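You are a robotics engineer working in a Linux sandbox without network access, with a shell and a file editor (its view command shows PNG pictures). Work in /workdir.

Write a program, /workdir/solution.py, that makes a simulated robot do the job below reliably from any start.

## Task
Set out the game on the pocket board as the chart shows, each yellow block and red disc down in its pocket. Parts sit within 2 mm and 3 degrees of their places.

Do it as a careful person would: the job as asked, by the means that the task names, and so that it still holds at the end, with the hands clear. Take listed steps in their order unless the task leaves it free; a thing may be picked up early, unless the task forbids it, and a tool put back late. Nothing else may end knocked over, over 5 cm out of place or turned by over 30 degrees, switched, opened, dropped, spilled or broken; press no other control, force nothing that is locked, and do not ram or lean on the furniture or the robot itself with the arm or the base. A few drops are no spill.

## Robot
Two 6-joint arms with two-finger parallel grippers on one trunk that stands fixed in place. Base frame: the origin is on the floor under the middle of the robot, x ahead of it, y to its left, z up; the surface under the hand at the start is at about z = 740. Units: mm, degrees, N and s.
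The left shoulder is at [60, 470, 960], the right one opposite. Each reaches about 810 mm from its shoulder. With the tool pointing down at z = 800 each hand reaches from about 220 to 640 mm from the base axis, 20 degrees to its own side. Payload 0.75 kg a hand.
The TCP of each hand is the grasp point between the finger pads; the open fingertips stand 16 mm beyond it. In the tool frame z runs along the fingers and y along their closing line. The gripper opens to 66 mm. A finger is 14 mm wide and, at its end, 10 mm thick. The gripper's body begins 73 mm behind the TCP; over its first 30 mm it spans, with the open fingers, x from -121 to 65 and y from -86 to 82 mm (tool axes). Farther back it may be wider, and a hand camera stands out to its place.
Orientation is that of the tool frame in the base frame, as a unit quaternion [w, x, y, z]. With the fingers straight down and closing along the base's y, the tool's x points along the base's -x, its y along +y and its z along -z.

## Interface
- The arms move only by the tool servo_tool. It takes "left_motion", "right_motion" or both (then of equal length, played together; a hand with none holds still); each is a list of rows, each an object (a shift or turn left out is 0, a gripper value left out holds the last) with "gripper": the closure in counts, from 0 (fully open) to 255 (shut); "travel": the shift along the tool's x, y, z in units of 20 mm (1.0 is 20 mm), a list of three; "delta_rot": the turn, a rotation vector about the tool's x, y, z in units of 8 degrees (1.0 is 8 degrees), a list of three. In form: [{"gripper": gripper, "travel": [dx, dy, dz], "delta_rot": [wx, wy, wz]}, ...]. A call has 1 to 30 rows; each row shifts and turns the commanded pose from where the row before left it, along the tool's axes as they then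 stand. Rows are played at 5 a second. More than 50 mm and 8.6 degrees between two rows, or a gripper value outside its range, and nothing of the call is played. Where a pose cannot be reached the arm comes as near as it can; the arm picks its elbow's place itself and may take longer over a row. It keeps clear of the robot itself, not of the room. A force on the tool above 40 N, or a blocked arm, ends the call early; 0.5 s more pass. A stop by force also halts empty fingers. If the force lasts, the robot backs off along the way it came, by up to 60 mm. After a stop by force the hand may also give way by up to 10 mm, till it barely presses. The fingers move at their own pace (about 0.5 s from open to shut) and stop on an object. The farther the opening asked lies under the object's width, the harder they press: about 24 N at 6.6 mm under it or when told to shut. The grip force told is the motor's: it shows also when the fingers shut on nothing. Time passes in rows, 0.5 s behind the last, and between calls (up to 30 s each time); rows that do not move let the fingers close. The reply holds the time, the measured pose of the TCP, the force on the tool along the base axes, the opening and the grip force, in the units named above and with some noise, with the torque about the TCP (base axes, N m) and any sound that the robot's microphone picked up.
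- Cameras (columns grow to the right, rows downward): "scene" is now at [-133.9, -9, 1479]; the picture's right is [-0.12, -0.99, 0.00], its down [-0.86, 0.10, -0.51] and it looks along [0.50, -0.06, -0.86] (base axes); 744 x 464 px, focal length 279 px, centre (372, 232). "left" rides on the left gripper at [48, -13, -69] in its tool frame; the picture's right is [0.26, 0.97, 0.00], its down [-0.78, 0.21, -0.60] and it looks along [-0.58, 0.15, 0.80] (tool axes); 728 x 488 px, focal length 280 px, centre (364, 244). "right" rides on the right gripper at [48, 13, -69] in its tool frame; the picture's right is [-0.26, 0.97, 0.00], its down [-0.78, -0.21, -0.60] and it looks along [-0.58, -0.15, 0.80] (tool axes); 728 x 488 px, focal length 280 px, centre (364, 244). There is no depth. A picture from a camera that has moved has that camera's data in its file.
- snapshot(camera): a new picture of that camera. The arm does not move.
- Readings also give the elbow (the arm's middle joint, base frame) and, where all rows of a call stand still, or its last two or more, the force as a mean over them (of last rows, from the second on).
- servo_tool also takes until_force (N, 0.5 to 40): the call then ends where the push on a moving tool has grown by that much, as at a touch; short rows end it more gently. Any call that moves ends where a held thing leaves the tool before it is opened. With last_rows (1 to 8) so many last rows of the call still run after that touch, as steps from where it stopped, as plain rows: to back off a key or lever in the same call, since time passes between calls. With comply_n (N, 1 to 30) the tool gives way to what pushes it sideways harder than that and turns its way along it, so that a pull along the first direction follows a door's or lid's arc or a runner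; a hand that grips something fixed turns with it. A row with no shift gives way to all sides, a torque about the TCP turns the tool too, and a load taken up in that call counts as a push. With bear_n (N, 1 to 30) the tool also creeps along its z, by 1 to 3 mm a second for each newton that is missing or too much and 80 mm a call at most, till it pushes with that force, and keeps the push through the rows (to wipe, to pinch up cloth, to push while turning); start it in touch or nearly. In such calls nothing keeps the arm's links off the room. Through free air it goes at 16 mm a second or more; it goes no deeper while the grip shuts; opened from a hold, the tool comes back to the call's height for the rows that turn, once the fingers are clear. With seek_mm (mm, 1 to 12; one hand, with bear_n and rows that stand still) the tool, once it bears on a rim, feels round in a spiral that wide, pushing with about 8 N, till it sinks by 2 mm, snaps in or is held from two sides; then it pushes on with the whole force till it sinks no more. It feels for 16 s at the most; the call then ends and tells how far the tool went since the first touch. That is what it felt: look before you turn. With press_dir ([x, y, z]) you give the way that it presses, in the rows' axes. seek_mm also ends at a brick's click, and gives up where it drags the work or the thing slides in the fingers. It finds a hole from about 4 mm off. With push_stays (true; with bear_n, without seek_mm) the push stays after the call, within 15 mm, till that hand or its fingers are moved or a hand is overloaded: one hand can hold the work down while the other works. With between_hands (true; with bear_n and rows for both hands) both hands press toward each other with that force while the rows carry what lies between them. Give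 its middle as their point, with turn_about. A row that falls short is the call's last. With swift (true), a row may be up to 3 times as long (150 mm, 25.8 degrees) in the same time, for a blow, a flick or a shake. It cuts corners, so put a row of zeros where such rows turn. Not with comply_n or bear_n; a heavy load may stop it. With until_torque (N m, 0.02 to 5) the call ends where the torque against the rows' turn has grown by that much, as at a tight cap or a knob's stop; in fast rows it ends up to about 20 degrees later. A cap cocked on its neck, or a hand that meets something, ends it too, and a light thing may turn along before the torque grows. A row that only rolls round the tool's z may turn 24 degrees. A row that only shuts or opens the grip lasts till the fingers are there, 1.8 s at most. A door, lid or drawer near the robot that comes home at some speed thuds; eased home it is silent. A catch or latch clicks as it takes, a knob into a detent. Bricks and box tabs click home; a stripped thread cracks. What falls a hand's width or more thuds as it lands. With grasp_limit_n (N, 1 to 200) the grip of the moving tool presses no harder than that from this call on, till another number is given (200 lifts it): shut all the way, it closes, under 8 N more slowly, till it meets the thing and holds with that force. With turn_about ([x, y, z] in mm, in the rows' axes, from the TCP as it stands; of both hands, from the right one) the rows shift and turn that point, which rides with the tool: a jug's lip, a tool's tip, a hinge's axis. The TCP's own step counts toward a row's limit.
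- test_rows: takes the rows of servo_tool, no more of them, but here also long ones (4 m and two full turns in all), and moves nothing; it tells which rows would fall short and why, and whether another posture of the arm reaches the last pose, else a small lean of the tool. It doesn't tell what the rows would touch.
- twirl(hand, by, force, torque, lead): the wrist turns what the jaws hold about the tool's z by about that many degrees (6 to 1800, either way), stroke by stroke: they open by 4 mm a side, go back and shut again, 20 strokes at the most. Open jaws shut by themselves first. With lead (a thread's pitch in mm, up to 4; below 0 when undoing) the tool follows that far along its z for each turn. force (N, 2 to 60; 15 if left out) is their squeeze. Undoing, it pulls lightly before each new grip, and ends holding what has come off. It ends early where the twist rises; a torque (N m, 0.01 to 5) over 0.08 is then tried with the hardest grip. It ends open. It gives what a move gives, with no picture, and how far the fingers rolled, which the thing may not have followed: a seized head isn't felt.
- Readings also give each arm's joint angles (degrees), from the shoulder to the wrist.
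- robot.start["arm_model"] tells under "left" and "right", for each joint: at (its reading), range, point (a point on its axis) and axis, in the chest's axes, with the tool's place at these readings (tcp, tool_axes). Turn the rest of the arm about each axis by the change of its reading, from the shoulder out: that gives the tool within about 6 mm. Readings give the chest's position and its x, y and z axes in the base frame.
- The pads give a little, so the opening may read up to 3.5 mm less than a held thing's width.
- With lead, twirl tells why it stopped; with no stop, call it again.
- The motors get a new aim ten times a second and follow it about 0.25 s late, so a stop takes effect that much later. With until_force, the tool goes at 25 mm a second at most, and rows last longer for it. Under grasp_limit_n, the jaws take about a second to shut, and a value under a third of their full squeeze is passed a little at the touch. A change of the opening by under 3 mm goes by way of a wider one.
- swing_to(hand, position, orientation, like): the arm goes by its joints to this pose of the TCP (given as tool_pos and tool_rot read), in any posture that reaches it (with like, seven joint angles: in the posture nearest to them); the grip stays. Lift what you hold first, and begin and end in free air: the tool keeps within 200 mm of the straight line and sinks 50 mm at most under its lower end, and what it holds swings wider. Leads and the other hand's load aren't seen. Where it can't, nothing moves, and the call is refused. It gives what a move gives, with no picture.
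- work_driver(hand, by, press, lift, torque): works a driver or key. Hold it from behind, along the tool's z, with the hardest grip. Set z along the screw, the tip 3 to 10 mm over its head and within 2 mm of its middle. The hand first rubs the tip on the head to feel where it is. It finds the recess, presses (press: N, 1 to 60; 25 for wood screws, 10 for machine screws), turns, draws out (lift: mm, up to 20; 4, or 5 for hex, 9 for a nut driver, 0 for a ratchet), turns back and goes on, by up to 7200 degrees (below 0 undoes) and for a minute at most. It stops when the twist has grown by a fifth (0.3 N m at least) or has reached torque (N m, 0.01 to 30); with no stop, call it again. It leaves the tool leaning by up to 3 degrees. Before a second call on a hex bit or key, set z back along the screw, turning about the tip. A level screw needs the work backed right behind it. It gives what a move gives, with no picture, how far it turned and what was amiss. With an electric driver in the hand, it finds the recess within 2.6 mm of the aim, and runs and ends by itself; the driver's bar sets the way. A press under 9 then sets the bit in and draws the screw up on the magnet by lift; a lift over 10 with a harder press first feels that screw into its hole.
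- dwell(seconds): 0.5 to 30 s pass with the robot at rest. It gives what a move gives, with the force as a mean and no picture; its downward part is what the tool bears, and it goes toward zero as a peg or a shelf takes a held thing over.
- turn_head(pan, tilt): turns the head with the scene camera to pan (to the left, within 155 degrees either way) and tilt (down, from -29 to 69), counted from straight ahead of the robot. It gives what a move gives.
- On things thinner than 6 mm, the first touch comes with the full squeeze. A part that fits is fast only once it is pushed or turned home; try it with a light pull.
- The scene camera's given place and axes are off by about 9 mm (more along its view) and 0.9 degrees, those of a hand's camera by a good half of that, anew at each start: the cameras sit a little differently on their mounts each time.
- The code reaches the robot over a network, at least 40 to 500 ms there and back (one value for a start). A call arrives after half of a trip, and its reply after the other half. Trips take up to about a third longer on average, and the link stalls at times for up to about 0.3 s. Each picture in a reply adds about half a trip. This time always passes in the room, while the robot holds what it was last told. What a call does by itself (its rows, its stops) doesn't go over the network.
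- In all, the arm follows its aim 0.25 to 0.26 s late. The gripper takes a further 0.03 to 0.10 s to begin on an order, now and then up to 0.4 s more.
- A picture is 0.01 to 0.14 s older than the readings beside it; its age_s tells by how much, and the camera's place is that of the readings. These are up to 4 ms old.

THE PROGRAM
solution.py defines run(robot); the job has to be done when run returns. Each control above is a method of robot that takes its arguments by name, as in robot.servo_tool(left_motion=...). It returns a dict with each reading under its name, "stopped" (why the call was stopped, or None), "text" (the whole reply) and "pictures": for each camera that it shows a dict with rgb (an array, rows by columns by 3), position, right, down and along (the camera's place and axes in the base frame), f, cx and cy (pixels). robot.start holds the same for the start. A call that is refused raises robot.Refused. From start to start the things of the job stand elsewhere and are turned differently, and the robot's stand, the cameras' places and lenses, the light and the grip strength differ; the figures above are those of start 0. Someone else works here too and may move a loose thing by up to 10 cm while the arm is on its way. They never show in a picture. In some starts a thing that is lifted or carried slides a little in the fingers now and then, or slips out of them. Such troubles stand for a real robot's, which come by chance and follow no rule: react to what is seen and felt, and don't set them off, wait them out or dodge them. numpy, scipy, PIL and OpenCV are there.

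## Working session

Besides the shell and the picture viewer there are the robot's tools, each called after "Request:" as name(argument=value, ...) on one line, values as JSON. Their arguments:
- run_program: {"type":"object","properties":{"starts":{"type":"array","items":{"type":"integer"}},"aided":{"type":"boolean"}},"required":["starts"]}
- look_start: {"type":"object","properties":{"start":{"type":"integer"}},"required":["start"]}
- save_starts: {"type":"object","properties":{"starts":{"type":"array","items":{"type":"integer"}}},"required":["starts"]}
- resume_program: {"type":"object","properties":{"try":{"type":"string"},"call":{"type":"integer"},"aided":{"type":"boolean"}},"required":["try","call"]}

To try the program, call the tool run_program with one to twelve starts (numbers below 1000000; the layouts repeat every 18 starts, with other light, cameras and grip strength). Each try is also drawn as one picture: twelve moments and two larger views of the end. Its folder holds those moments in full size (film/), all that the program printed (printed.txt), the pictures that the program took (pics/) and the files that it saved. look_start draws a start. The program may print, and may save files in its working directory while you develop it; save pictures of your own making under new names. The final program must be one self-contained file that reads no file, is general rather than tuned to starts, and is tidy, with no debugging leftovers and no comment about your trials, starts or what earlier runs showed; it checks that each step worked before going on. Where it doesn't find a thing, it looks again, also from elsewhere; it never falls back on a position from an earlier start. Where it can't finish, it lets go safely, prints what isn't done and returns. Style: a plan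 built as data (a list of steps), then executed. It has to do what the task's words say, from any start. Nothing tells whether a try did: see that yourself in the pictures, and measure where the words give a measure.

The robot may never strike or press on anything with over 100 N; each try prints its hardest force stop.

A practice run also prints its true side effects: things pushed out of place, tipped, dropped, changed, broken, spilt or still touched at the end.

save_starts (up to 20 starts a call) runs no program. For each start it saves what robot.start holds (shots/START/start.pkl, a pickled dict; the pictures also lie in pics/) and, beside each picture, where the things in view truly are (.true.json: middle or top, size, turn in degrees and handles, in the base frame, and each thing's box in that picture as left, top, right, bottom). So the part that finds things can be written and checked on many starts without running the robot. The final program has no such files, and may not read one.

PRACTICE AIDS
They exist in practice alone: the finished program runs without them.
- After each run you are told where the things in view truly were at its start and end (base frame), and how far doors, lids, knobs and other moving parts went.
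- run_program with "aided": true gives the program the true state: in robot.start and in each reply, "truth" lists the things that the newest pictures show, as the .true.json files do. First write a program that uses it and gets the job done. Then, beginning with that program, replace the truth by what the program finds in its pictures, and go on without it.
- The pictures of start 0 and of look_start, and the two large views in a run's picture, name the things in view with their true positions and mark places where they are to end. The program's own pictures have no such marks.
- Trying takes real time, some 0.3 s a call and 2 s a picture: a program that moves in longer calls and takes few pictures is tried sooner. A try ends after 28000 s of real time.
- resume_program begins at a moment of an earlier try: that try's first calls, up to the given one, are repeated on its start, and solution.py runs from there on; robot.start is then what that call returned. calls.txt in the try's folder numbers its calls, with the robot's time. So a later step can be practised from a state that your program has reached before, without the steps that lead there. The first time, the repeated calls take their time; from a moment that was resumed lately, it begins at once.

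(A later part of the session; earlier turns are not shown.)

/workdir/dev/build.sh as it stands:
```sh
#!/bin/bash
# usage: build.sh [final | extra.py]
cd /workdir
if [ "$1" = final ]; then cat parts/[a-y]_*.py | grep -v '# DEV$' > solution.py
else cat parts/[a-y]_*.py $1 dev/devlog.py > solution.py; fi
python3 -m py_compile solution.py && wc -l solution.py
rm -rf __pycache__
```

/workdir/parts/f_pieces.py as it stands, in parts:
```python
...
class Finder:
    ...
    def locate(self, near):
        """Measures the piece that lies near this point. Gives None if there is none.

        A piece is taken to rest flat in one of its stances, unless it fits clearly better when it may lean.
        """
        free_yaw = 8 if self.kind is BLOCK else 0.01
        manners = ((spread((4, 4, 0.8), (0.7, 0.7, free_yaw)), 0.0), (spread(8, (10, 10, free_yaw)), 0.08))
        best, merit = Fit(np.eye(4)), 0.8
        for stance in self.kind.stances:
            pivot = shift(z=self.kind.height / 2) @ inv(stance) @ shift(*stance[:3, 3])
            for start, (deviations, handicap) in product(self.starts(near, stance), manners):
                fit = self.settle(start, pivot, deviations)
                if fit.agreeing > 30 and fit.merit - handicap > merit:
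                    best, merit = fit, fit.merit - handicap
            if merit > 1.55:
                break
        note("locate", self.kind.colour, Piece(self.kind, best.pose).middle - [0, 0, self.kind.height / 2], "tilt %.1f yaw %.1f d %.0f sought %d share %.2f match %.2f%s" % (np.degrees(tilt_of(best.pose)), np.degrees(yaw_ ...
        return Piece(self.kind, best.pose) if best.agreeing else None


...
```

```bash
cd /workdir; sed -i 's/" loose" \* (merit != best.merit)/" loose" * int(merit != best.merit)/' parts/f_pieces.py; dev/build.sh; cat runs/016_start0/notes.txt | cut -c1-220 | head -40
```

```text
1598 solution.py
-- 8 find_board_and_chart
truth g(458, -331, 759, -166, 0) t(388, -244, 746, 50, 0) g(381, 162, 759, 64, 0) g(487, -113, 759, 36, 0) t(230, -310, 746, 17, 0) t(477, 95, 746, -68, 0) t(301, 117, 746, 173, 0) g(309, -227, 759, 87, 0) g(396, 43, 759
scene 0.9362986 [ 354.38 -102.12  740.     -0.     -0.     -0.29] ('yyrrryyry', array([325.28,  25.19,   0.  ,   0.  ,   0.  ,   2.16]))
-- 10 survey
truth g(458, -331, 759, -166, 0) t(388, -244, 746, 50, 0) g(381, 162, 759, 64, 0) g(487, -113, 759, 36, 0) t(230, -310, 746, 17, 0) t(477, 95, 746, -68, 0) t(301, 117, 746, 173, 0) g(309, -227, 759, 87, 0) g(396, 43, 759
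survey r[ -87. -216.]0.14 r[-21. 219.]0.14 r[  75. -150.]0.14 r[144. 195.]0.10 y[ -12. -126.]0.16 y[ 48. 264.]0.09 y[ 57. 144.]0.13 y[ 120. -228.]0.08 y[153. -12.]0.13
-- 11 calibrate left
sight left 0.86 483 483 [-36.74   8.39   1.75  -1.23   3.8    4.7 ]
sight left 0.91 484 484 [ 1.85 -2.4   2.26  0.06 -0.21  0.16]
sight left 0.92 431 431 [ 0.83 -1.15  1.54 -0.58 -0.02 -0.08]
sight left 0.89 529 529 [ 1.    0.47 -0.38 -0.12  0.09  0.15]
sight left 0.93 530 529 [ 0.23 -0.33  0.1  -0.01 -0.03  0.  ]
sight left 0.91 483 483 [-0.2  -0.17  0.08  0.02 -0.   -0.06]
-- 25 calibrate right
sight right 0.88 450 450 [-27.65  13.37  -2.98   2.58  -0.16  -0.85]
sight right 0.88 491 491 [-2.25 -4.77 -1.15 -1.68 -0.71 -0.45]
sight right 0.89 536 536 [-5.75  0.49  2.42 -1.38  0.87  0.81]
sight right 0.84 463 463 [ 1.25 -0.54  0.15 -0.17 -0.07 -0.18]
sight right 0.91 488 488 [-0.46 -0.29 -0.7  -0.04 -0.    0.01]
sight right 0.89 506 506 [-0.52 -0.36 -0.48 -0.06 -0.04  0.05]
board 165 165 [ 0.54 -0.71  0.31 -0.06 -0.14 -0.02]
Traceback (most recent call last):
  File "solution.py", line 1592, in run
    _inner(_Robot(robot))
    ~~~~~~^^^^^^^^^^^^^^^
  File "solution.py", line 1527, in run
    job.execute(planner())
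    ~~~~~~~~~~~^^^^^^^^^^^
  File "solution.py", line 1185, in execute
    getattr(self, action)(*arguments)
    ~~~~~~~~~~~~~~~~~~~~~^^^^^^^^^^^^
  File "solution.py", line 1310, in inspect
    found |= self.measure(view, piece)
             ~~~~~~~~~~~~^^^^^^^^^^^^^
  File "solution.py", line 1291, in measure
    found = Finder(view, piece.kind, self.table.outlines(piece)).locate(piece.middle)
  File "solution.py", line 852, in locate
    note("locate", self.kind.colour, Piece(self.kind, best.pose).middle - [0, 0, self.kind.height / 2], "tilt %.1f yaw %.1f d %.0f sought %d share %.2f match %.2f%s" % (np.degrees(tilt_of(best.pose)), np.degrees(yaw_of(b
                                                                                                                                                                                                                            
TypeError: can't multiply sequence by non-int of type 'numpy.bool'
```

Request:
run_program(starts=[0], aided=true)

```text
start 0: the program ran to its end; ended at 943 s after 451 calls; force stops 0; side effects: none; picture: runs/017_start0/film.png
truly, at the start (base frame, mm): glued block middle [458.0, -331.0, 759.0], turned -166.0 degrees; thick disc middle [388.0, -244.0, 746.0], turned 50.0 degrees; glued block middle [381.0, 162.0, 759.0], turned 64.0 degrees; glued block middle [487.0, -113.0, 759.0], turned 36.0 degrees; thick disc middle [230.0, -310.0, 746.0], turned 17.0 degrees; thick disc middle [477.0, 95.0, 746.0], turned -68.0 degrees; thick disc middle [301.0, 117.0, 746.0], turned 173.0 degrees; glued block middle [309.0, -227.0, 759.0], turned 87.0 degrees; glued block middle [396.0, 43.0, 759.0], turned -17.0 degrees; game chart middle [646.0, -114.0, 786.0], turned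 -88.0 degrees; yellow plug middle [381.0, 335.0, 746.0], turned -90.0 degrees; yellow lead middle [271.0, 365.0, 743.0]; yellow plug middle [381.0, 395.0, 746.0], turned -90.0 degrees
truly, at the end (base frame, mm): glued block middle [389.0, -161.0, 763.0], turned 180.0 degrees; thick disc middle [389.0, -100.0, 755.0], turned 65.0 degrees; glued block middle [326.0, -37.0, 763.0], turned 0.0 degrees; glued block middle [265.0, -100.0, 763.0], turned 90.0 degrees; thick disc middle [327.0, -162.0, 755.0], turned 32.0 degrees; thick disc middle [328.0, -100.0, 755.0], turned -54.0 degrees; thick disc middle [264.0, -38.0, 755.0], turned 38.0 degrees; glued block middle [265.0, -162.0, 763.0], turned -180.0 degrees; glued block middle [389.0, -37.0, 763.0], turned -90.0 degrees; yellow lead middle [271.0, 365.0, 743.0]; yellow plug middle [381.0, 395.0, 746.0], turned -90.0 degrees; yellow plug middle [381.0, 335.0, 746.0], turned -90.0 degrees
Looking again: a red disc has shifted too far in the fingers.
Looking again: there is no way to put down a red disc.
Looking again: there is no way to put down a red disc.
Looking again: a red disc has shifted too far in the fingers.
Looking again: a yellow block does not lie as it should yet.
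The game is set out.
```

```bash
cd /workdir; grep -v '^truth\|^sight\|^board' runs/017_start0/notes.txt | cut -c1-170 | head -230
```

```text
-- 8 find_board_and_chart
scene 0.93965703 [ 354.26 -102.1   740.     -0.     -0.     -0.15] ('yyrrryyry', array([325.13,  24.22,   0.  ,   0.  ,   0.  ,   1.73]))
-- 10 survey
survey r[ -87. -216.]0.14 r[-21. 219.]0.14 r[  75. -150.]0.14 r[165. 198.]0.10 y[ -12. -126.]0.16 y[ 48. 264.]0.09 y[ 57. 144.]0.14 y[150. -12.]0.13 y[ 120. -228.]0.07
-- 11 calibrate left
-- 25 calibrate right
locate yellow [ 130.69 -230.77   -0.96] tilt 0.1 yaw 14.8 d 171 sought 223 share 0.74 match 1.00
locate red [  61.03 -143.73   -0.3 ] tilt 0.9 yaw 0.0 d 216 sought 298 share 0.78 match 1.00
locate red [ -96.62 -210.01   -0.08] tilt 0.7 yaw 0.0 d 179 sought 292 share 0.91 match 1.00
locate yellow [ -17.72 -127.35   -0.56] tilt 0.3 yaw 87.6 d 173 sought 249 share 0.80 match 1.00
locate yellow [159.76 -13.68  -1.09] tilt 0.5 yaw 36.1 d 169 sought 249 share 0.84 match 1.00
locate yellow [ 69.28 142.21  -0.47] tilt 0.1 yaw 163.4 d 173 sought 185 share 0.92 match 1.00
locate red [150.04 195.72  -0.75] tilt 0.4 yaw 0.0 d 168 sought 235 share 1.00 match 1.00
locate red [-25.94 216.78   0.03] tilt 1.5 yaw -0.0 d 170 sought 259 share 0.95 match 1.00
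locate yellow [ 53.98 262.43  -0.59] tilt 0.5 yaw 63.8 d 174 sought 247 share 0.66 match 1.00
next red [  60.96 -143.66] (1, 0) 0.0 [('right', array([62.,  0.]))]
next red [ -96.69 -209.99] (0, -1) 1.3 [('right', array([  0., -62.]))]
next red [150.07 195.7 ] (0, 0) 2.0 [('left', array([0., 0.]))]
next red [-25.8  216.71] (-1, 1) 0.0 [('left', array([-62.,  62.]))]
next yellow [ 130.65 -230.8 ] (1, -1) 0.0 [('right', array([ 62., -62.]))]
next yellow [ 69.26 142.19] (1, 1) 1.3 [('left', array([62., 62.]))]
next yellow [ 53.88 262.56] (0, 1) 0.2 [('left', array([ 0., 62.]))]
next yellow [ -17.65 -127.29] (-1, -1) 0.0 [('right', array([-62., -62.]))]
next yellow [159.87 -13.55] (-1, 0) 0.0 [('right', array([-62.,   0.]))]
-- 59 pick right red[  60.96 -143.66] [62.  0.]
hold 4 3 lean 10 cost 0.3
locate red [  60.94 -143.6    -0.41] tilt 0.4 yaw -0.0 d 160 sought 289 share 0.92 match 1.00
hold 4 3 lean 10 cost 0.1
reach 34 [0.98 1.24 0.28] [1.2 0.5 0.6]
reach 16 [1.05 1.9  0.  ] [0.3 1.3 1. ]
reach 0 [1.97 1.03 0.34] [ 0.6 -0.3  1.2]
width 48.3
-- 69 insert right [62.  0.]
carry cost 0.0 margin 32
in hand 245 0.92 0.94 [ 0.05  0.22 -0.57 -0.23  1.06  0.15]
gate 0 [1.19 0.08 7.14] [1.3 0.7 1.7] [0. 0.]
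lower [ 0.54 -0.07  1.65] [0.4 0.8 0.4]
push [ 0.51 -0.02  0.07] [-1.8 -1.2  5.9]
-- 79 check right red[62.73  0.94]
locate red [61.79 -0.21  9.06] tilt 1.1 yaw 0.0 d 152 sought 208 share 1.00 match 1.00
-- 82 pick right red[ -96.69 -209.99] [  0. -62.]
hold 12 4 lean 20 cost 1.9
locate red [ -96.44 -209.84   -0.12] tilt 0.7 yaw 0.0 d 164 sought 295 share 0.90 match 1.00
hold 12 4 lean 20 cost 1.3
reach 34 [0.97 0.4  1.45] [0.9 0.7 1.9]
reach 16 [1.01 1.34 1.05] [0.6 0.2 1.3]
reach 0 [1.95 0.96 0.98] [0.9 0.8 0.1]
width 48.3
-- 92 insert right [  0. -62.]
carry cost 0.5 margin 20
in hand 243 0.70 0.94 [-0.82  0.16 -0.84 -0.02  0.75  0.06]
gate 0 [ 0.03 -1.88  4.73] [1.1 1.6 1.1] [0. 0.]
gate 1 [-0.41  0.64  7.26] [0.2 0.9 1.1] [-0.01  0.75]
lower [-0.54  0.51 -0.04] [1.  0.6 0.7]
-- 106 check right red[ -0.55 -61.49]
locate red [ -0.07 -61.74   8.82] tilt 0.4 yaw 0.0 d 155 sought 208 share 0.89 match 1.00
-- 109 pick left red[150.07 195.7 ] [0. 0.]
hold 22 4 lean 20 cost 2.1
locate red [150.13 195.35  -1.19] tilt 0.6 yaw -0.0 d 157 sought 295 share 0.94 match 1.00
hold 22 4 lean 20 cost 2.0
reach 34 [ 0.41 -0.82  0.47] [-2.5  1.9  1. ]
reach 16 [ 1.42 -0.98  0.67] [0.8 0.  2.6]
reach 0 [ 0.6  -0.21 -0.31] [-0.9  0.2  1.8]
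width 48.2
-- 120 insert left [0. 0.]
carry cost 2.3 margin 12
in hand 242 0.75 1.00 [ 0.23 -0.28  0.52  0.42  1.63 -0.05]
TROUBLE 123 a red disc has shifted too far in the fingers
in hand 244 0.78 0.94 [ 0.38 -0.14 -0.41 -0.46 -0.25 -0.02]
landing cost 0.7 tilt 1 [149.94 224.93   0.4 ]
down [ 0.43 -0.54 -1.53] [-1.9  2.8  5.4]
-- 138 survey
survey r[ -0. -62.]1.00K r[-26. 217.]1.00K r[62. -0.]1.00K r[150. 224.]1.00 y[ -18. -127.]1.00K y[ 54. 263.]1.00K y[ 69. 142.]1.00K y[160. -14.]1.00K y[ 131. -231.]1.00K
locate red [150.14 224.6   -1.32] tilt 3.7 yaw -0.0 d 171 sought 262 share 0.94 match 1.00 loose
next red [150.23 224.98] (0, 0) 2.0 [('left', array([0., 0.]))]
next red [-25.8  216.71] (-1, 1) 0.0 [('left', array([-62.,  62.]))]
next yellow [ 130.65 -230.8 ] (1, -1) 0.0 [('right', array([ 62., -62.]))]
next yellow [ 69.26 142.19] (1, 1) 1.3 [('left', array([62., 62.]))]
next yellow [ 53.88 262.56] (0, 1) 0.2 [('left', array([ 0., 62.]))]
next yellow [ -17.65 -127.29] (-1, -1) 0.0 [('right', array([-62., -62.]))]
next yellow [159.87 -13.55] (-1, 0) 0.0 [('right', array([-62.,   0.]))]
-- 141 pick left red[150.23 224.98] [0. 0.]
hold 3 4 lean 20 cost 2.1
locate red [149.75 224.44  -1.04] tilt 0.9 yaw 0.0 d 157 sought 292 share 0.86 match 1.00
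hold 3 4 lean 20 cost 2.0
reach 34 [0.11 0.26 1.32] [-0.1 -0.5  1.8]
reach 16 [-0.01 -0.13  1.18] [ 1.4 -0.8  1.7]
reach 0 [ 0.67 -0.74  1.62] [-2.9  3.1  1.1]
reach [ 0.64 -0.57 -0.85] [-2.8  2.4  0.8]
width 48.3
-- 151 insert left [0. 0.]
TROUBLE 151 there is no way to put down a red disc
in hand 243 0.94 0.94 [ 0.69  0.74 -0.36 -0.52  0.56  0.01]
landing cost 0.6 tilt 1 [149.94 225.     0.23]
down [ 0.4   0.12 -1.78] [-3.8  3.9  7.2]
-- 165 survey
survey r[ -0. -62.]1.00K r[-26. 217.]1.00K r[62. -0.]1.00K r[151. 224.]1.00 y[ -18. -127.]1.00K y[ 54. 263.]1.00K y[ 69. 142.]1.00K y[160. -14.]1.00K y[ 131. -231.]1.00K
locate red [149.92 223.91  -1.91] tilt 5.5 yaw 0.0 d 172 sought 244 share 0.98 match 1.00 loose
next red [150.31 223.49] (0, 0) 2.0 [('left', array([0., 0.]))]
next red [-25.8  216.71] (-1, 1) 0.0 [('left', array([-62.,  62.]))]
next yellow [ 130.65 -230.8 ] (1, -1) 0.0 [('right', array([ 62., -62.]))]
next yellow [ 69.26 142.19] (1, 1) 1.3 [('left', array([62., 62.]))]
next yellow [ 53.88 262.56] (0, 1) 0.2 [('left', array([ 0., 62.]))]
next yellow [ -17.65 -127.29] (-1, -1) 0.0 [('right', array([-62., -62.]))]
next yellow [159.87 -13.55] (-1, 0) 0.0 [('right', array([-62.,   0.]))]
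-- 168 pick left red[150.31 223.49] [0. 0.]
hold 21 4 lean 20 cost 2.1
locate red [150.11 223.59  -1.12] tilt 0.7 yaw -0.0 d 155 sought 292 share 0.90 match 1.00
hold 21 4 lean 20 cost 2.0
reach 34 [ 0.51 -1.37  2.12] [ 1.2 -1.2  1.5]
reach 16 [0.49 0.31 0.8 ] [-1.2  1.3  2. ]
reach 0 [ 1.02 -0.16  1.26] [0.1 0.3 2.3]
reach [ 0.2   0.41 -1.76] [-1.   1.5  0.5]
width 48.1
-- 178 insert left [0. 0.]
TROUBLE 178 there is no way to put down a red disc
in hand 242 0.95 0.93 [ 0.44 -0.4  -0.02  1.    0.92  0.03]
landing cost 0.7 tilt 1 [149.92 225.01   0.32]
down [ 0.4  -1.04 -1.52] [-3.8  3.   6.8]
-- 193 survey
survey r[ -0. -62.]1.00K r[-26. 217.]1.00K r[62. -0.]1.00K r[150. 224.]1.00 y[ -18. -127.]1.00K y[ 54. 263.]1.00K y[ 69. 142.]1.00K y[160. -14.]1.00K y[ 131. -231.]1.00K
locate red [149.67 223.57  -0.15] tilt 0.8 yaw -0.0 d 171 sought 271 share 0.85 match 1.00
next red [149.71 223.64] (0, 0) 2.0 [('left', array([0., 0.]))]
next red [-25.8  216.71] (-1, 1) 0.0 [('left', array([-62.,  62.]))]
next yellow [ 130.65 -230.8 ] (1, -1) 0.0 [('right', array([ 62., -62.]))]
next yellow [ 69.26 142.19] (1, 1) 1.3 [('left', array([62., 62.]))]
next yellow [ 53.88 262.56] (0, 1) 0.2 [('left', array([ 0., 62.]))]
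next yellow [ -17.65 -127.29] (-1, -1) 0.0 [('right', array([-62., -62.]))]
next yellow [159.87 -13.55] (-1, 0) 0.0 [('right', array([-62.,   0.]))]
-- 196 pick left red[149.71 223.64] [0. 0.]
hold 2 4 lean 20 cost 2.1
locate red [149.82 223.85  -0.81] tilt 0.7 yaw 0.0 d 156 sought 292 share 0.84 match 1.00
hold 2 4 lean 20 cost 2.0
reach 34 [1.66 0.05 0.63] [1.  0.2 1. ]
reach 16 [1.42 0.83 2.41] [0.7 0.  0.9]
reach 0 [ 0.25  1.04 -0.78] [-2.3  1.   2.1]
width 47.9
-- 205 insert left [0. 0.]
carry cost 2.0 margin 12
in hand 243 0.78 1.00 [-0.22 -0.18  0.06 -0.9   0.93 -0.  ]
TROUBLE 208 a red disc has shifted too far in the fingers
in hand 244 0.79 0.95 [ 0.31  0.17 -0.43 -0.21 -0.43  0.08]
landing cost 0.7 tilt 1 [149.91 224.93   0.49]
down [ 0.31 -0.34 -1.73] [-4.1  4.2  4.9]
-- 223 survey
survey r[ -0. -62.]1.00K r[-26. 217.]1.00K r[62. -0.]1.00K r[150. 225.]1.00 y[ -18. -127.]1.00K y[ 54. 263.]1.00K y[ 69. 142.]1.00K y[160. -14.]1.00K y[ 131. -231.]1.00K
locate red [149.46 225.12  -0.12] tilt 1.6 yaw -0.0 d 169 sought 265 share 0.91 match 1.00
next red [149.53 224.97] (0, 0) 2.0 [('left', array([0., 0.]))]
next red [-25.8  216.71] (-1, 1) 0.0 [('left', array([-62.,  62.]))]
next yellow [ 130.65 -230.8 ] (1, -1) 0.0 [('right', array([ 62., -62.]))]
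next yellow [ 69.26 142.19] (1, 1) 1.3 [('left', array([62., 62.]))]
next yellow [ 53.88 262.56] (0, 1) 0.2 [('left', array([ 0., 62.]))]
next yellow [ -17.65 -127.29] (-1, -1) 0.0 [('right', array([-62., -62.]))]
next yellow [159.87 -13.55] (-1, 0) 0.0 [('right', array([-62.,   0.]))]
-- 226 pick left red[149.53 224.97] [0. 0.]
hold 20 4 lean 20 cost 2.0
locate red [149.76 224.8   -0.97] tilt 0.6 yaw -0.0 d 156 sought 292 share 0.92 match 1.00
hold 20 4 lean 20 cost 2.0
reach 34 [ 0.85 -1.    1.76] [0.5 0.1 1.7]
reach 16 [-1.44  0.17 -0.99] [-2.7  2.6  0.6]
reach 0 [ 0.17 -0.88  1.46] [-2.5  2.3  0.8]
reach [ 0.76 -1.44  0.9 ] [-1.5  2.2  1.6]
width 48.2
-- 236 insert left [0. 0.]
carry cost 3.6 margin 12
in hand 250 0.75 1.00 [ 0.43 -0.81  0.37  1.01  0.94  0.01]
gate 0 [ 0.85 -1.32  8.28] [ 1.  -0.7  1.5] [0. 0.]
gate 1 [-0.    0.22  7.77] [-1.9  4.4  0.2] [-0.34  0.53]
lower [ 0.34 -0.37  1.45] [-1.3  3.1  1.5]
push [ 0.41 -0.53  0.39] [-4.1  7.4  4.1]
-- 251 check left red[ 0.87 -0.35]
locate red [-0.21  0.42  9.87] tilt 1.1 yaw 0.0 d 148 sought 209 share 0.98 match 1.00
-- 254 pick left red[-25.8  216.71] [-62.  62.]
hold 22 3 lean 10 cost 0.1
locate red [-25.94 216.71  -0.34] tilt 0.6 yaw 0.0 d 155 sought 286 share 0.94 match 1.00
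hold 22 3 lean 10 cost 0.0
reach 34 [ 1.17 -0.05  0.4 ] [-0.2  0.8  0.3]
reach 16 [ 1.58 -1.3   1.54] [ 0.8 -0.3  1.4]
reach 0 [0.25 0.29 1.31] [-0.4 -0.7  2. ]
reach [0.15 0.78 0.18] [-0.7 -0.2  1.3]
width 47.7
-- 264 insert left [-62.  62.]
carry cost 0.7 margin 16
in hand 235 0.85 0.93 [-0.   -0.12 -0.32 -0.02 -0.19 -0.01]
gate 0 [ 0.72 -0.33  7.59] [-2.2  3.3  1.2] [0. 0.]
lower [ 1.6  -1.12  2.92] [-1.2  3.6  3.6]
push [ 1.83 -1.62  2.88] [-3.   6.4  7.6]
in hand 235 0.84 0.94 [-0.07  0.03  0.06  0.22  0.14 -0.05]
gate 1 [-0.59 -1.09  6.92] [-0.2  0.5  1.2] [0. 0.]
lower [-0.27 -0.12 -0.18] [0.6 0.3 2.1]
-- 282 check left red[-62.53  62.24]
locate red [-61.44  62.87  10.54] tilt 0.2 yaw 0.0 d 147 sought 210 share 0.87 match 1.00
-- 285 pick right yellow[ 130.65 -230.8 ] [ 62. -62.]
hold 0 3 lean 10 cost 0.1
locate yellow [ 131.09 -231.49   -0.35] tilt 0.5 yaw 15.1 d 152 sought 256 share 0.91 match 1.00
hold 0 3 lean 10 cost 0.0
reach 34 [ 0.45 -0.73  0.82] [1.1 0.2 1.7]
reach 16 [ 0.95 -0.14  0.68] [1.  0.7 1.5]
reach 0 [-0.8   0.06 -0.26] [-0.7  0.   1.9]
width 14.6
-- 295 insert right [ 62. -62.]
carry cost 0.3 margin 31
in hand 130 0.87 0.98 [-0.02  0.26  0.24 -0.15 -0.12 -0.15]
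gate 0 [0.72 0.34 7.64] [-0.2  0.1  1.7] [0. 0.]
lower [0.41 0.8  1.49] [0.9 0.2 1.5]
push [0.47 0.67 0.46] [-0.3  0.2  4.8]
-- 305 check right yellow[ 62.45 -61.35]
locate yellow [ 61.77 -61.47   4.64] tilt 0.7 yaw 0.7 d 149 sought 188 share 0.89 match 0.99
-- 308 pick left yellow[ 69.26 142.19] [62. 62.]
hold 2 4 lean 20 cost 1.5
locate yellow [ 69.32 141.88  -0.04] tilt 0.2 yaw 163.5 d 146 sought 222 share 0.78 match 1.00
hold 2 4 lean 20 cost 1.4
reach 34 [-0.43 -0.08  1.63] [-1.1 -0.3  2. ]
reach 16 [ 0.13 -1.    2.19] [ 1.1 -0.5  1. ]
reach 0 [-0.09 -2.36  2.09] [ 1.1 -0.7  1.2]
reach [-0.12 -2.06 -0.81] [ 0.5 -0.1  1. ]
width 15.0
-- 319 insert left [62. 62.]
carry cost 1.2 margin 17
in hand 134 0.89 0.97 [-1.24 -0.07 -1.11 -0.15  0.07 -0.16]
gate 0 [-1.85  2.14  4.96] [-2.1  3.5  0.3] [0. 0.]
gate 1 [ 1.29 -1.2   9.02] [ 0.7 -0.9  1.4] [ 0.74 -0.86]
gate 2 [-0.56  0.17  8.58] [ 0.1 -0.6  1.5] [ 0.23 -0.38]
lower [-0.13 -0.32  2.67] [-0.5  0.6  1.9]
push [-0.56 -0.26 -0.61] [0.2 1.  2.4]
-- 339 check left yellow[61.3  61.85]
locate yellow [61.17 64.25  6.08] tilt 0.3 yaw 89.8 d 141 sought 183 share 0.84 match 0.96
TROUBLE 342 a yellow block does not lie as it should yet
-- 346 survey
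survey r[ -0. -62.]1.00K r[-61.  63.]1.00K r[62. -0.]1.00K r[-0.  0.]1.00K y[ -18. -127.]1.00K y[ 54. 263.]1.00K y[61. 64.]1.00 y[160. -14.]1.00K y[ 62. -61.]1.00K
```

View /workdir/runs/017_start0/film.png

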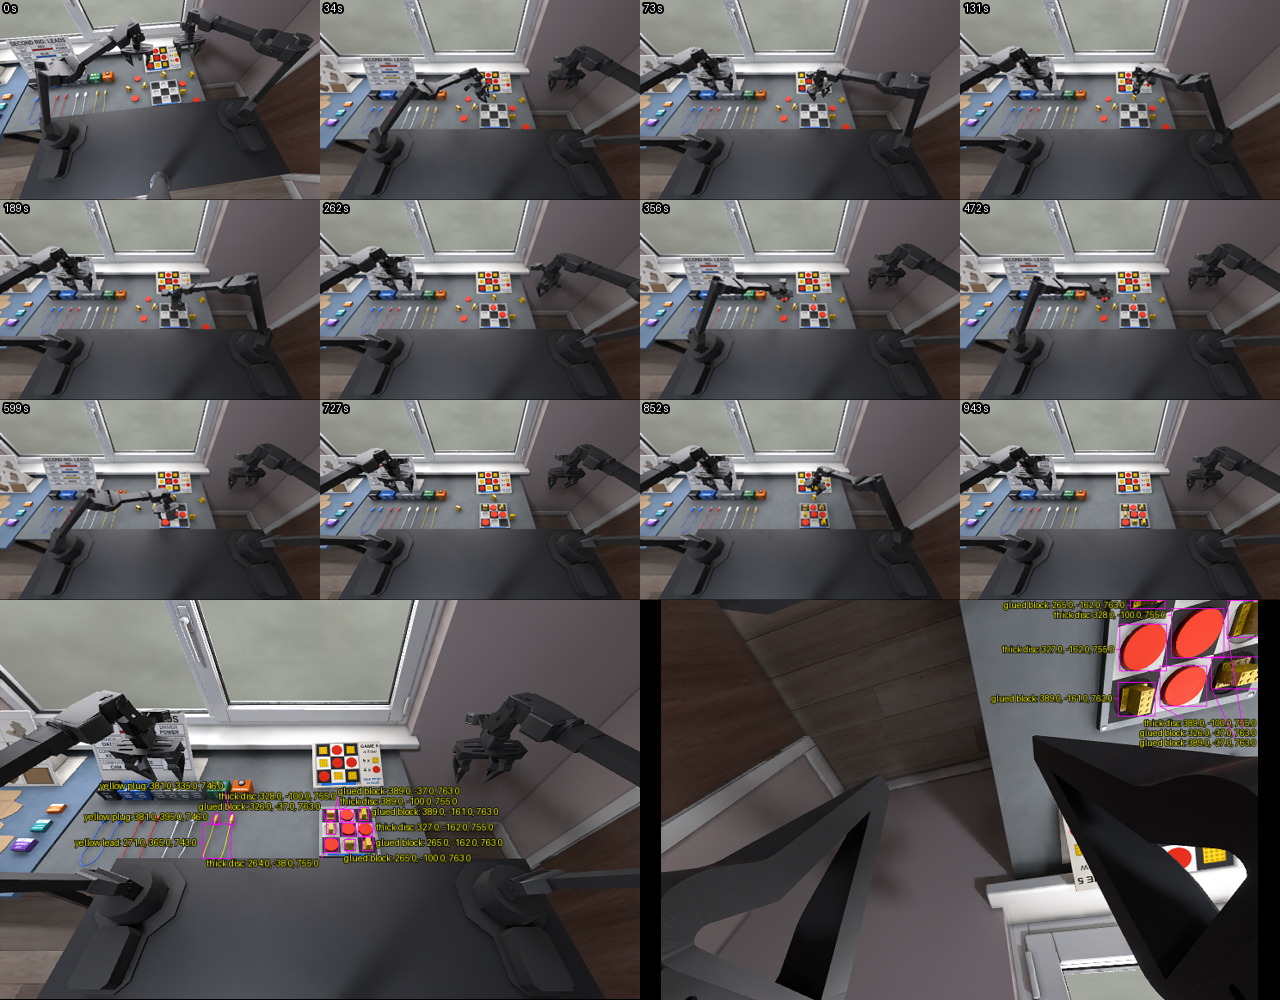

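```bash
cd /workdir; grep -v '^truth\|^sight\|^next\|^reach\|^hold\|^width' runs/017_start0/notes.txt | cut -c1-150 | tail -n +135; grep '^board' runs/017_start0/notes.txt | awk '{printf "%s | ", $0} NR%3==0 {print ""}' | cut -c1-200 | tail -25
```

```text
lower [-0.27 -0.12 -0.18] [0.6 0.3 2.1]
-- 282 check left red[-62.53  62.24]
board 279 279 [ 0.09 -0.18  0.07 -0.06  0.02 -0.02]
locate red [-61.44  62.87  10.54] tilt 0.2 yaw 0.0 d 147 sought 210 share 0.87 match 1.00
-- 285 pick right yellow[ 130.65 -230.8 ] [ 62. -62.]
board 20 20 [ 0.36 -0.24 -0.16  0.04  0.01 -0.07]
locate yellow [ 131.09 -231.49   -0.35] tilt 0.5 yaw 15.1 d 152 sought 256 share 0.91 match 1.00
-- 295 insert right [ 62. -62.]
carry cost 0.3 margin 31
board 146 146 [-0.06  0.13 -0.6   0.   -0.18 -0.04]
in hand 130 0.87 0.98 [-0.02  0.26  0.24 -0.15 -0.12 -0.15]
gate 0 [0.72 0.34 7.64] [-0.2  0.1  1.7] [0. 0.]
lower [0.41 0.8  1.49] [0.9 0.2 1.5]
push [0.47 0.67 0.46] [-0.3  0.2  4.8]
-- 305 check right yellow[ 62.45 -61.35]
board 236 236 [ 0.08  0.11  0.06 -0.   -0.14 -0.01]
locate yellow [ 61.77 -61.47   4.64] tilt 0.7 yaw 0.7 d 149 sought 188 share 0.89 match 0.99
-- 308 pick left yellow[ 69.26 142.19] [62. 62.]
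board 174 174 [-0.12  0.57 -0.14  0.11 -0.05  0.13]
locate yellow [ 69.32 141.88  -0.04] tilt 0.2 yaw 163.5 d 146 sought 222 share 0.78 match 1.00
-- 319 insert left [62. 62.]
carry cost 1.2 margin 17
board 167 167 [ 0.08  0.26 -0.27  0.08 -0.03 -0.03]
in hand 134 0.89 0.97 [-1.24 -0.07 -1.11 -0.15  0.07 -0.16]
gate 0 [-1.85  2.14  4.96] [-2.1  3.5  0.3] [0. 0.]
gate 1 [ 1.29 -1.2   9.02] [ 0.7 -0.9  1.4] [ 0.74 -0.86]
gate 2 [-0.56  0.17  8.58] [ 0.1 -0.6  1.5] [ 0.23 -0.38]
lower [-0.13 -0.32  2.67] [-0.5  0.6  1.9]
push [-0.56 -0.26 -0.61] [0.2 1.  2.4]
-- 339 check left yellow[61.3  61.85]
board 282 282 [-0.03 -0.09 -0.05 -0.06  0.06  0.02]
locate yellow [61.17 64.25  6.08] tilt 0.3 yaw 89.8 d 141 sought 183 share 0.84 match 0.96
TROUBLE 342 a yellow block does not lie as it should yet
-- 346 survey
survey r[ -0. -62.]1.00K r[-61.  63.]1.00K r[62. -0.]1.00K r[-0.  0.]1.00K y[ -18. -127.]1.00K y[ 54. 263.]1.00K y[61. 64.]1.00 y[160. -14.]1.00K y[ 6
board 211 211 [-0.34  0.32 -0.1   0.09 -0.26  0.06]
locate yellow [61.14 62.32  4.82] tilt 0.8 yaw 89.8 d 170 sought 178 share 0.98 match 1.00
-- 349 pick left yellow[ 53.88 262.56] [ 0. 62.]
board 0 0 [0. 0. 0. 0. 0. 0.]
locate yellow [ 53.97 262.29  -0.42] tilt 0.4 yaw 63.6 d 144 sought 220 share 0.88 match 1.00
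-- 359 insert left [ 0. 62.]
carry cost 3.5 margin 18
board 169 169 [-0.18  0.07 -0.37  0.01 -0.01  0.01]
in hand 149 0.95 1.00 [ 0.11 -1.64 -0.42 -0.27 -0.07 -0.33]
gate 0 [ 1.25 -0.89  9.36] [-0.2 -0.5  0.9] [0. 0.]
gate 1 [-0.56  0.49  7.86] [ 0.6 -0.1  1.4] [-0.5   0.36]
lower [-0.55  0.24  1.52] [-1.   0.4  1.6]
push [-0.64  0.38 -0.11] [-0.8  0.   4.4]
-- 374 check left yellow[-0.67 62.46]
board 385 385 [-0.18 -0.01  0.13 -0.11  0.07  0.  ]
locate yellow [-0.54 62.13  2.93] tilt 0.5 yaw -0.3 d 145 sought 191 share 1.00 match 0.99
-- 377 pick right yellow[ -17.65 -127.29] [-62. -62.]
board 183 183 [-0.09  0.01 -0.27 -0.03  0.02 -0.05]
locate yellow [ -17.59 -126.9    -0.89] tilt 0.5 yaw 87.4 d 153 sought 228 share 0.85 match 0.95
-- 387 insert right [-62. -62.]
carry cost 0.4 margin 39
board 201 201 [-0.37 -0.01 -0.07  0.07  0.03 -0.05]
in hand 135 0.88 0.95 [-1.28 -0.2   0.89 -0.3   0.04  0.63]
gate 0 [1.74 1.17 8.23] [ 0.7 -0.1  1.4] [0. 0.]
gate 1 [0.09 0.24 9.13] [ 0.4 -0.5  0.6] [-0.7  -0.47]
lower [-0.33 -0.01  0.7 ] [-0.2  1.5  0.6]
-- 401 check right yellow[-62.58 -62.54]
board 233 233 [ 0.04 -0.13 -0.22 -0.05  0.02  0.02]
locate yellow [-61.09 -62.43   4.86] tilt 0.4 yaw 0.1 d 150 sought 189 share 0.83 match 0.99
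-- 404 pick right yellow[159.87 -13.55] [-62.   0.]
board 131 131 [ 0.07  0.33 -0.16 -0.03  0.14  0.  ]
locate yellow [159.72 -12.91  -0.92] tilt 0.4 yaw 35.6 d 152 sought 279 share 0.98 match 1.00
-- 413 insert right [-62.   0.]
carry cost 2.0 margin 36
board 165 165 [-0.39  0.09 -0.22  0.1   0.05 -0.02]
in hand 143 0.82 0.95 [ 0.17 -0.08  0.66  0.65 -0.27  0.33]
gate 0 [1.13 0.42 8.35] [0.2 0.9 1. ] [0. 0.]
gate 1 [0.21 0.61 7.94] [0.6 1.3 1.7] [-0.45 -0.17]
lower [-0.34  0.06  1.99] [0.4 0.1 0.7]
push [-0.19 -0.17 -0.66] [-0.1  1.2  1.6]
-- 428 check right yellow[-62.27  -0.16]
board 232 232 [-0.05  0.01 -0.04  0.01  0.01  0.04]
locate yellow [-62.21   0.04   3.14] tilt 0.8 yaw 90.0 d 151 sought 160 share 0.99 match 1.00
-- 436 survey
survey r[ -0. -62.]1.00 r[-61.  63.]1.00 r[62. -0.]1.00 r[-0.  0.]1.00 y[-61. -62.]1.00 y[-1. 62.]1.00 y[61. 62.]1.00 y[-62.  -0.]1.00 y[ 62. -61.]1.0
board 318 318 [-0.07 -0.06 -0.39 -0.05 -0.04  0.01]
locate yellow [-62.32 -62.38   4.75] tilt 0.3 yaw 0.3 d 170 sought 182 share 0.82 match 1.00
locate red [ -0.59 -61.8    8.48] tilt 0.6 yaw -0.0 d 201 sought 206 share 0.99 match 1.00
locate red [-1.12 -1.84 11.48] tilt 0.7 yaw -0.0 d 214 sought 212 share 0.98 match 1.00
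board 357 357 [-0.07  0.04 -0.06 -0.08 -0.14  0.01]
locate yellow [ 62.18 -61.7    4.27] tilt 0.2 yaw -0.2 d 167 sought 175 share 0.89 match 0.99
board 333 333 [-0.18  0.3  -0.16  0.07  0.01  0.02]
locate red [62.59 -0.02  9.84] tilt 0.6 yaw -0.0 d 167 sought 209 share 0.93 match 1.00
locate yellow [-0.72 62.26  3.87] tilt 0.2 yaw -1.5 d 203 sought 190 share 0.70 match 0.97
board 260 260 [-0.29  0.14 -0.03  0.12  0.04  0.08]
locate yellow [-62.02   0.06   3.51] tilt 0.1 yaw 89.8 d 168 sought 114 share 1.00 match 1.00
locate red [-62.49  61.31  10.81] tilt 0.5 yaw 0.0 d 188 sought 211 share 0.99 match 1.00
board 394 394 [-0.17 -0.15 -0.05  0.07 -0.12 -0.02]
locate red [ 1.15 -0.88 10.98] tilt 0.6 yaw -0.0 d 171 sought 211 share 0.99 match 0.99
locate yellow [61.25 61.55  4.45] tilt 0.3 yaw 90.0 d 189 sought 186 share 0.94 match 0.96
board 169 169 [ 0.54 -0.53  0.45 -0.04 -0.07 -0.03] | board 0 0 [0. 0. 0. 0. 0. 0.] | board 100 100 [-0.3  -0.11 -0.25  0.05 -0.03  0.02] | 
board 336 336 [ 0.29  0.13  0.02  0.06  0.04 -0.  ] | board 172 172 [-0.04  0.49 -0.02  0.02 -0.01  0.11] | board 0 0 [0. 0. 0. 0. 0. 0.] | 
board 82 82 [-0.19  0.5  -0.24 -0.09  0.09  0.02] | board 31 31 [-0.03  0.61 -0.59 -0.07  0.05  0.02] | board 164 164 [ 0.1  -0.27 -0.12 -0.12 -0.01 -0.04] | 
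board 183 183 [-0.37 -0.01 -0.2  -0.21 -0.15 -0.03] | board 299 299 [0.31 0.1  0.45 0.04 0.03 0.02] | board 87 87 [-0.32 -0.1  -0.14 -0.01  0.03  0.01] | 
board 284 284 [-0.49 -0.11 -0.17  0.08  0.02 -0.01] | board 376 376 [ 0.21  0.05 -0.    0.03  0.01  0.01] | board 49 49 [ 0.35  0.44 -0.58 -0.04  0.05  0.01] | 
board 285 285 [ 0.35 -0.25 -0.21 -0.12  0.11  0.05] | board 281 281 [-0.27  0.   -0.06  0.05 -0.01 -0.06] | board 0 0 [0. 0. 0. 0. 0. 0.] | 
board 0 0 [0. 0. 0. 0. 0. 0.] | board 0 0 [0. 0. 0. 0. 0. 0.] | board 0 0 [0. 0. 0. 0. 0. 0.] | 
board 17 17 [ 0.54  0.43 -0.61 -0.07  0.05 -0.02] | board 44 44 [ 0.47  0.33 -0.56 -0.04  0.01 -0.06] | board 0 0 [0. 0. 0. 0. 0. 0.] | 
board 0 0 [0. 0. 0. 0. 0. 0.] | board 297 297 [-0.11 -0.3  -0.16 -0.06  0.11  0.01] | board 289 289 [ 0.07 -0.27 -0.13 -0.04  0.01 -0.05] | 
board 0 0 [0. 0. 0. 0. 0. 0.] | board 8 8 [ 0.32  0.25 -0.58 -0.07  0.03 -0.02] | board 297 297 [ 0.06 -0.33 -0.32 -0.08  0.1  -0.03] | 
board 397 397 [-0.06  0.04 -0.    0.04  0.02 -0.01] | board 87 87 [ 0.22  0.44 -0.25 -0.08  0.13  0.04] | board 166 166 [-0.47  0.21 -0.03  0.    0.06 -0.08] | 
board 171 171 [ 0.03  0.29 -0.25  0.03  0.05  0.02] | board 279 279 [ 0.09 -0.18  0.07 -0.06  0.02 -0.02] | board 20 20 [ 0.36 -0.24 -0.16  0.04  0.01 -0.07] | 
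board 146 146 [-0.06  0.13 -0.6   0.   -0.18 -0.04] | board 236 236 [ 0.08  0.11  0.06 -0.   -0.14 -0.01] | board 174 174 [-0.12  0.57 -0.14  0.11 -0.05  0.13] | 
board 167 167 [ 0.08  0.26 -0.27  0.08 -0.03 -0.03] | board 282 282 [-0.03 -0.09 -0.05 -0.06  0.06  0.02] | board 211 211 [-0.34  0.32 -0.1   0.09 -0.26  0.06] | 
board 0 0 [0. 0. 0. 0. 0. 0.] | board 169 169 [-0.18  0.07 -0.37  0.01 -0.01  0.01] | board 385 385 [-0.18 -0.01  0.13 -0.11  0.07  0.  ] | 
board 183 183 [-0.09  0.01 -0.27 -0.03  0.02 -0.05] | board 201 201 [-0.37 -0.01 -0.07  0.07  0.03 -0.05] | board 233 233 [ 0.04 -0.13 -0.22 -0.05  0.02  0.02] | 
board 131 131 [ 0.07  0.33 -0.16 -0.03  0.14  0.  ] | board 165 165 [-0.39  0.09 -0.22  0.1   0.05 -0.02] | board 232 232 [-0.05  0.01 -0.04  0.01  0.01  0.04] | 
board 318 318 [-0.07 -0.06 -0.39 -0.05 -0.04  0.01] | board 357 357 [-0.07  0.04 -0.06 -0.08 -0.14  0.01] | board 333 333 [-0.18  0.3  -0.16  0.07  0.01  0.02] | 
board 260 260 [-0.29  0.14 -0.03  0.12  0.04  0.08] | board 394 394 [-0.17 -0.15 -0.05  0.07 -0.12 -0.02] | 
```

```bash
cd /workdir; cat dev/y9.py; cat dev/w4.py | head -50; cat dev/y6.py
```

```text
from lib import *
import time,sys,lib
lib.note=lambda *a:None
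L=pickle.load(open('layouts.pkl','rb')); rng=np.random.default_rng(1)
for trial in range(36):
    s=trial%18
    S=pickle.load(open(f'/workdir/shots/{s}/start.pkl','rb'))
    class R: start=S
    hands=[Hand(R,x) for x in ('left','right')]
    b=L[s]['board']; base=shift(-b[0],-b[1],-740)
    for h in hands: h.base=base
    T=Table({c:(DISC if k=='D' else BLOCK) for c,k in zip(CELLS,'BBDDDBBDB')},[(ROBOT_STAND,base)],[])
    for t in L[s]['things']:
        P=base@shift(*t['centre'][:2],740)
        if 'chart' in t['name']: T.fixtures.append((CHART_SHAPE,P@turn(2,np.radians(t['yaw']+90))@shift(0,45)))
        elif 'block' in t['name']: T.pieces.append(Piece(BLOCK,P@turn(2,np.radians(t['yaw'])),True))
    T.pieces+=[Piece(DISC,seat_pose(DISC,c),True) for c,k in T.wanted.items() if k is DISC]
    p=T.pieces[rng.integers(5)]; st=1+trial%3
    p.pose=shift(*p.pose[:3,3])@turn(2,rng.uniform(0,7))@BLOCK.stances[st]
    out=[];t0=time.time()
    for k in range(5):
        opts=[T.holds_toward(h,p,None) for h in hands]; i=np.argmin([o[1].min() for o in opts]); tools,c=opts[i]
        if c.min()==np.inf: out.append('NONE %s'%p.middle); break
        hold=np.unravel_index(c.argmin(),c.shape); g=grip_after_closing(p,tools[hold]); cost,place=T.landing(hands[i],p,g,BLOCK.widths[hold[0]])
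        tl=np.degrees(tilt_of(place)); out.append('%s pick %.0f set %.0f tilt %.0f cost %.0f'%(hands[i].side[0],-np.degrees(np.arcsin(tools[hold][2,0])),-np.degrees(np.arcsin((place@inv(g))[2,0])),tl,c.min()))
        if tl<25: break
        if tl>170: p.pose=place; continue
        ax=place[:3,2]; yaw=np.arctan2(ax[1],ax[0])+np.pi/2
        p.pose=shift(*Piece(BLOCK,place).middle[:2])@turn(2,yaw)@BLOCK.stances[1 if hold[0]%2==0 else 2]
    print(s,st,*out,'%.1fs'%(time.time()-t0),sep=' | ')
from lib import *
import time,sys,lib
L=pickle.load(open('layouts.pkl','rb'))
for s in map(int,sys.argv[1:]) if sys.argv[1:] else range(18):
    S=pickle.load(open(f'/workdir/shots/{s}/start.pkl','rb'))
    class R: start=S
    hands=[Hand(R,x) for x in ('left','right')]
    b=L[s]['board']; base=shift(-b[0],-b[1],-740)
    for h in hands: h.base=base
    T=Table({c:(DISC if k=='D' else BLOCK) for c,k in zip(CELLS,'BBDDDBBDB')},[(ROBOT_STAND,base)],[])
    for t in L[s]['things']:
        P=base@shift(*t['centre'][:2],740)
        if 'chart' in t['name']: T.fixtures.append((CHART_SHAPE,P@turn(2,np.radians(t['yaw']+90))@shift(0,45)))
        else: T.pieces.append(Piece(DISC if 'disc' in t['name'] else BLOCK,P@turn(2,np.radians(t['yaw'])),True))
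    out=[]
    lib.note=lambda *a:out.append(a[1][0]+a[4]+''.join(x[0][0].upper() for x in a[5]))
    t0=time.time(); plan=plan_carries(T,hands)
    print(s,len(T.pieces),len(out),*out,'%.1fs'%(time.time()-t0))
    if sys.argv[1:]:
        done={st[2] for st in plan if st[0]=='pick'}
        for p in T.pieces:
            if p not in done:
                print(p.kind.name,p.pose[:2,3],np.degrees(yaw_of(p.pose)),'chart',T.fixtures[-1][1][:2,3],[q.pose[:2,3] for q in T.pieces if q.gap_to(p.middle)<150])
                for h in hands:
                    tools,c=T.grasps(h,p); m=h.margin(tools)
                    print(h.side,norm((p.middle-h.shoulder)[:2]),m.max(0))
                    for i,j in zip(*np.where(m>-3)):
                        f,b=gripper_points(tools[i,j][None],np.array([openings_of(p.kind,16)[i]]))
                        print('  ',i,np.degrees(LEANS[j]).round(),'m %.0f %.0f %.0f'%(m[i,j],h.margin(lifted(tools[i,j])),h.margin(hover_of(tools[i,j]))),clearance(f,T.obstacles(p)),clearance(b,T.obstacles(p)),b[...,2].min().round(),c[i,j].round(1))
                    if h.side=='left':
                        for j in range(7,11): print(np.degrees(h.joints(tools[3,j])),np.degrees(h.joints(hover_of(tools[3,j]))),np.degrees(h.joints(lifted(tools[3,j]))),norm(tools[3,j][:3,3]-h.chain.hand*tools[3,j][:3,2]-h.shoulder))
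                        c=h.chain; print(np.degrees(c.low),np.degrees(c.high),np.degrees(c.kink),c.upper,c.fore,c.hand,S['arm_model']['left']['range'])
from lib import *
import lib,time,sys; lib.note=lambda *a:None
V=load('014'); B=(327,-100)
rng=np.random.default_rng(0); seen=set()
for k,e in enumerate(V):
    if e['side']=='scene' or e['call']<41: continue
    v=view_of(e); T=truths(e,B)
    if any(p.middle[2]>30 for p in T): continue
    b=fit_board(v,np.eye(4),spread(1.5,.4),(5,3,2,2),[s for p in T for s in p.solids()])
    if b.agreeing>50: v.pose=inv(b.pose)@v.pose
    for t in T:
        if norm(t.middle-v.eye)>185 or not v.inside(v.project(t.middle),50) or t.kind is DISC: continue
        key=(*t.middle.round(-1),*(v.eye/30).round())
        if key in seen: continue
        seen.add(key)
        others=[s for p in T if p is not t and p.tilt<5 for s in p.solids()]
        out=[]; lib.note=lambda *a:out.append(a[-1]); t0=time.time()
        P=Finder(v,t.kind,others).locate(t.middle+rng.normal(size=3)*[6,6,0])
        print(e['call'],t.middle,t.tilt,P and P.middle-t.middle,P and '%.1f yaw %.1f z %.1f'%(np.degrees(tilt_of(P.pose)),np.degrees(wrapped(yaw_of(P.pose)-yaw_of(t.pose),np.pi)),P.pose[2,3]),out[0],'%.1fs'%(time.time()-t0))
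```

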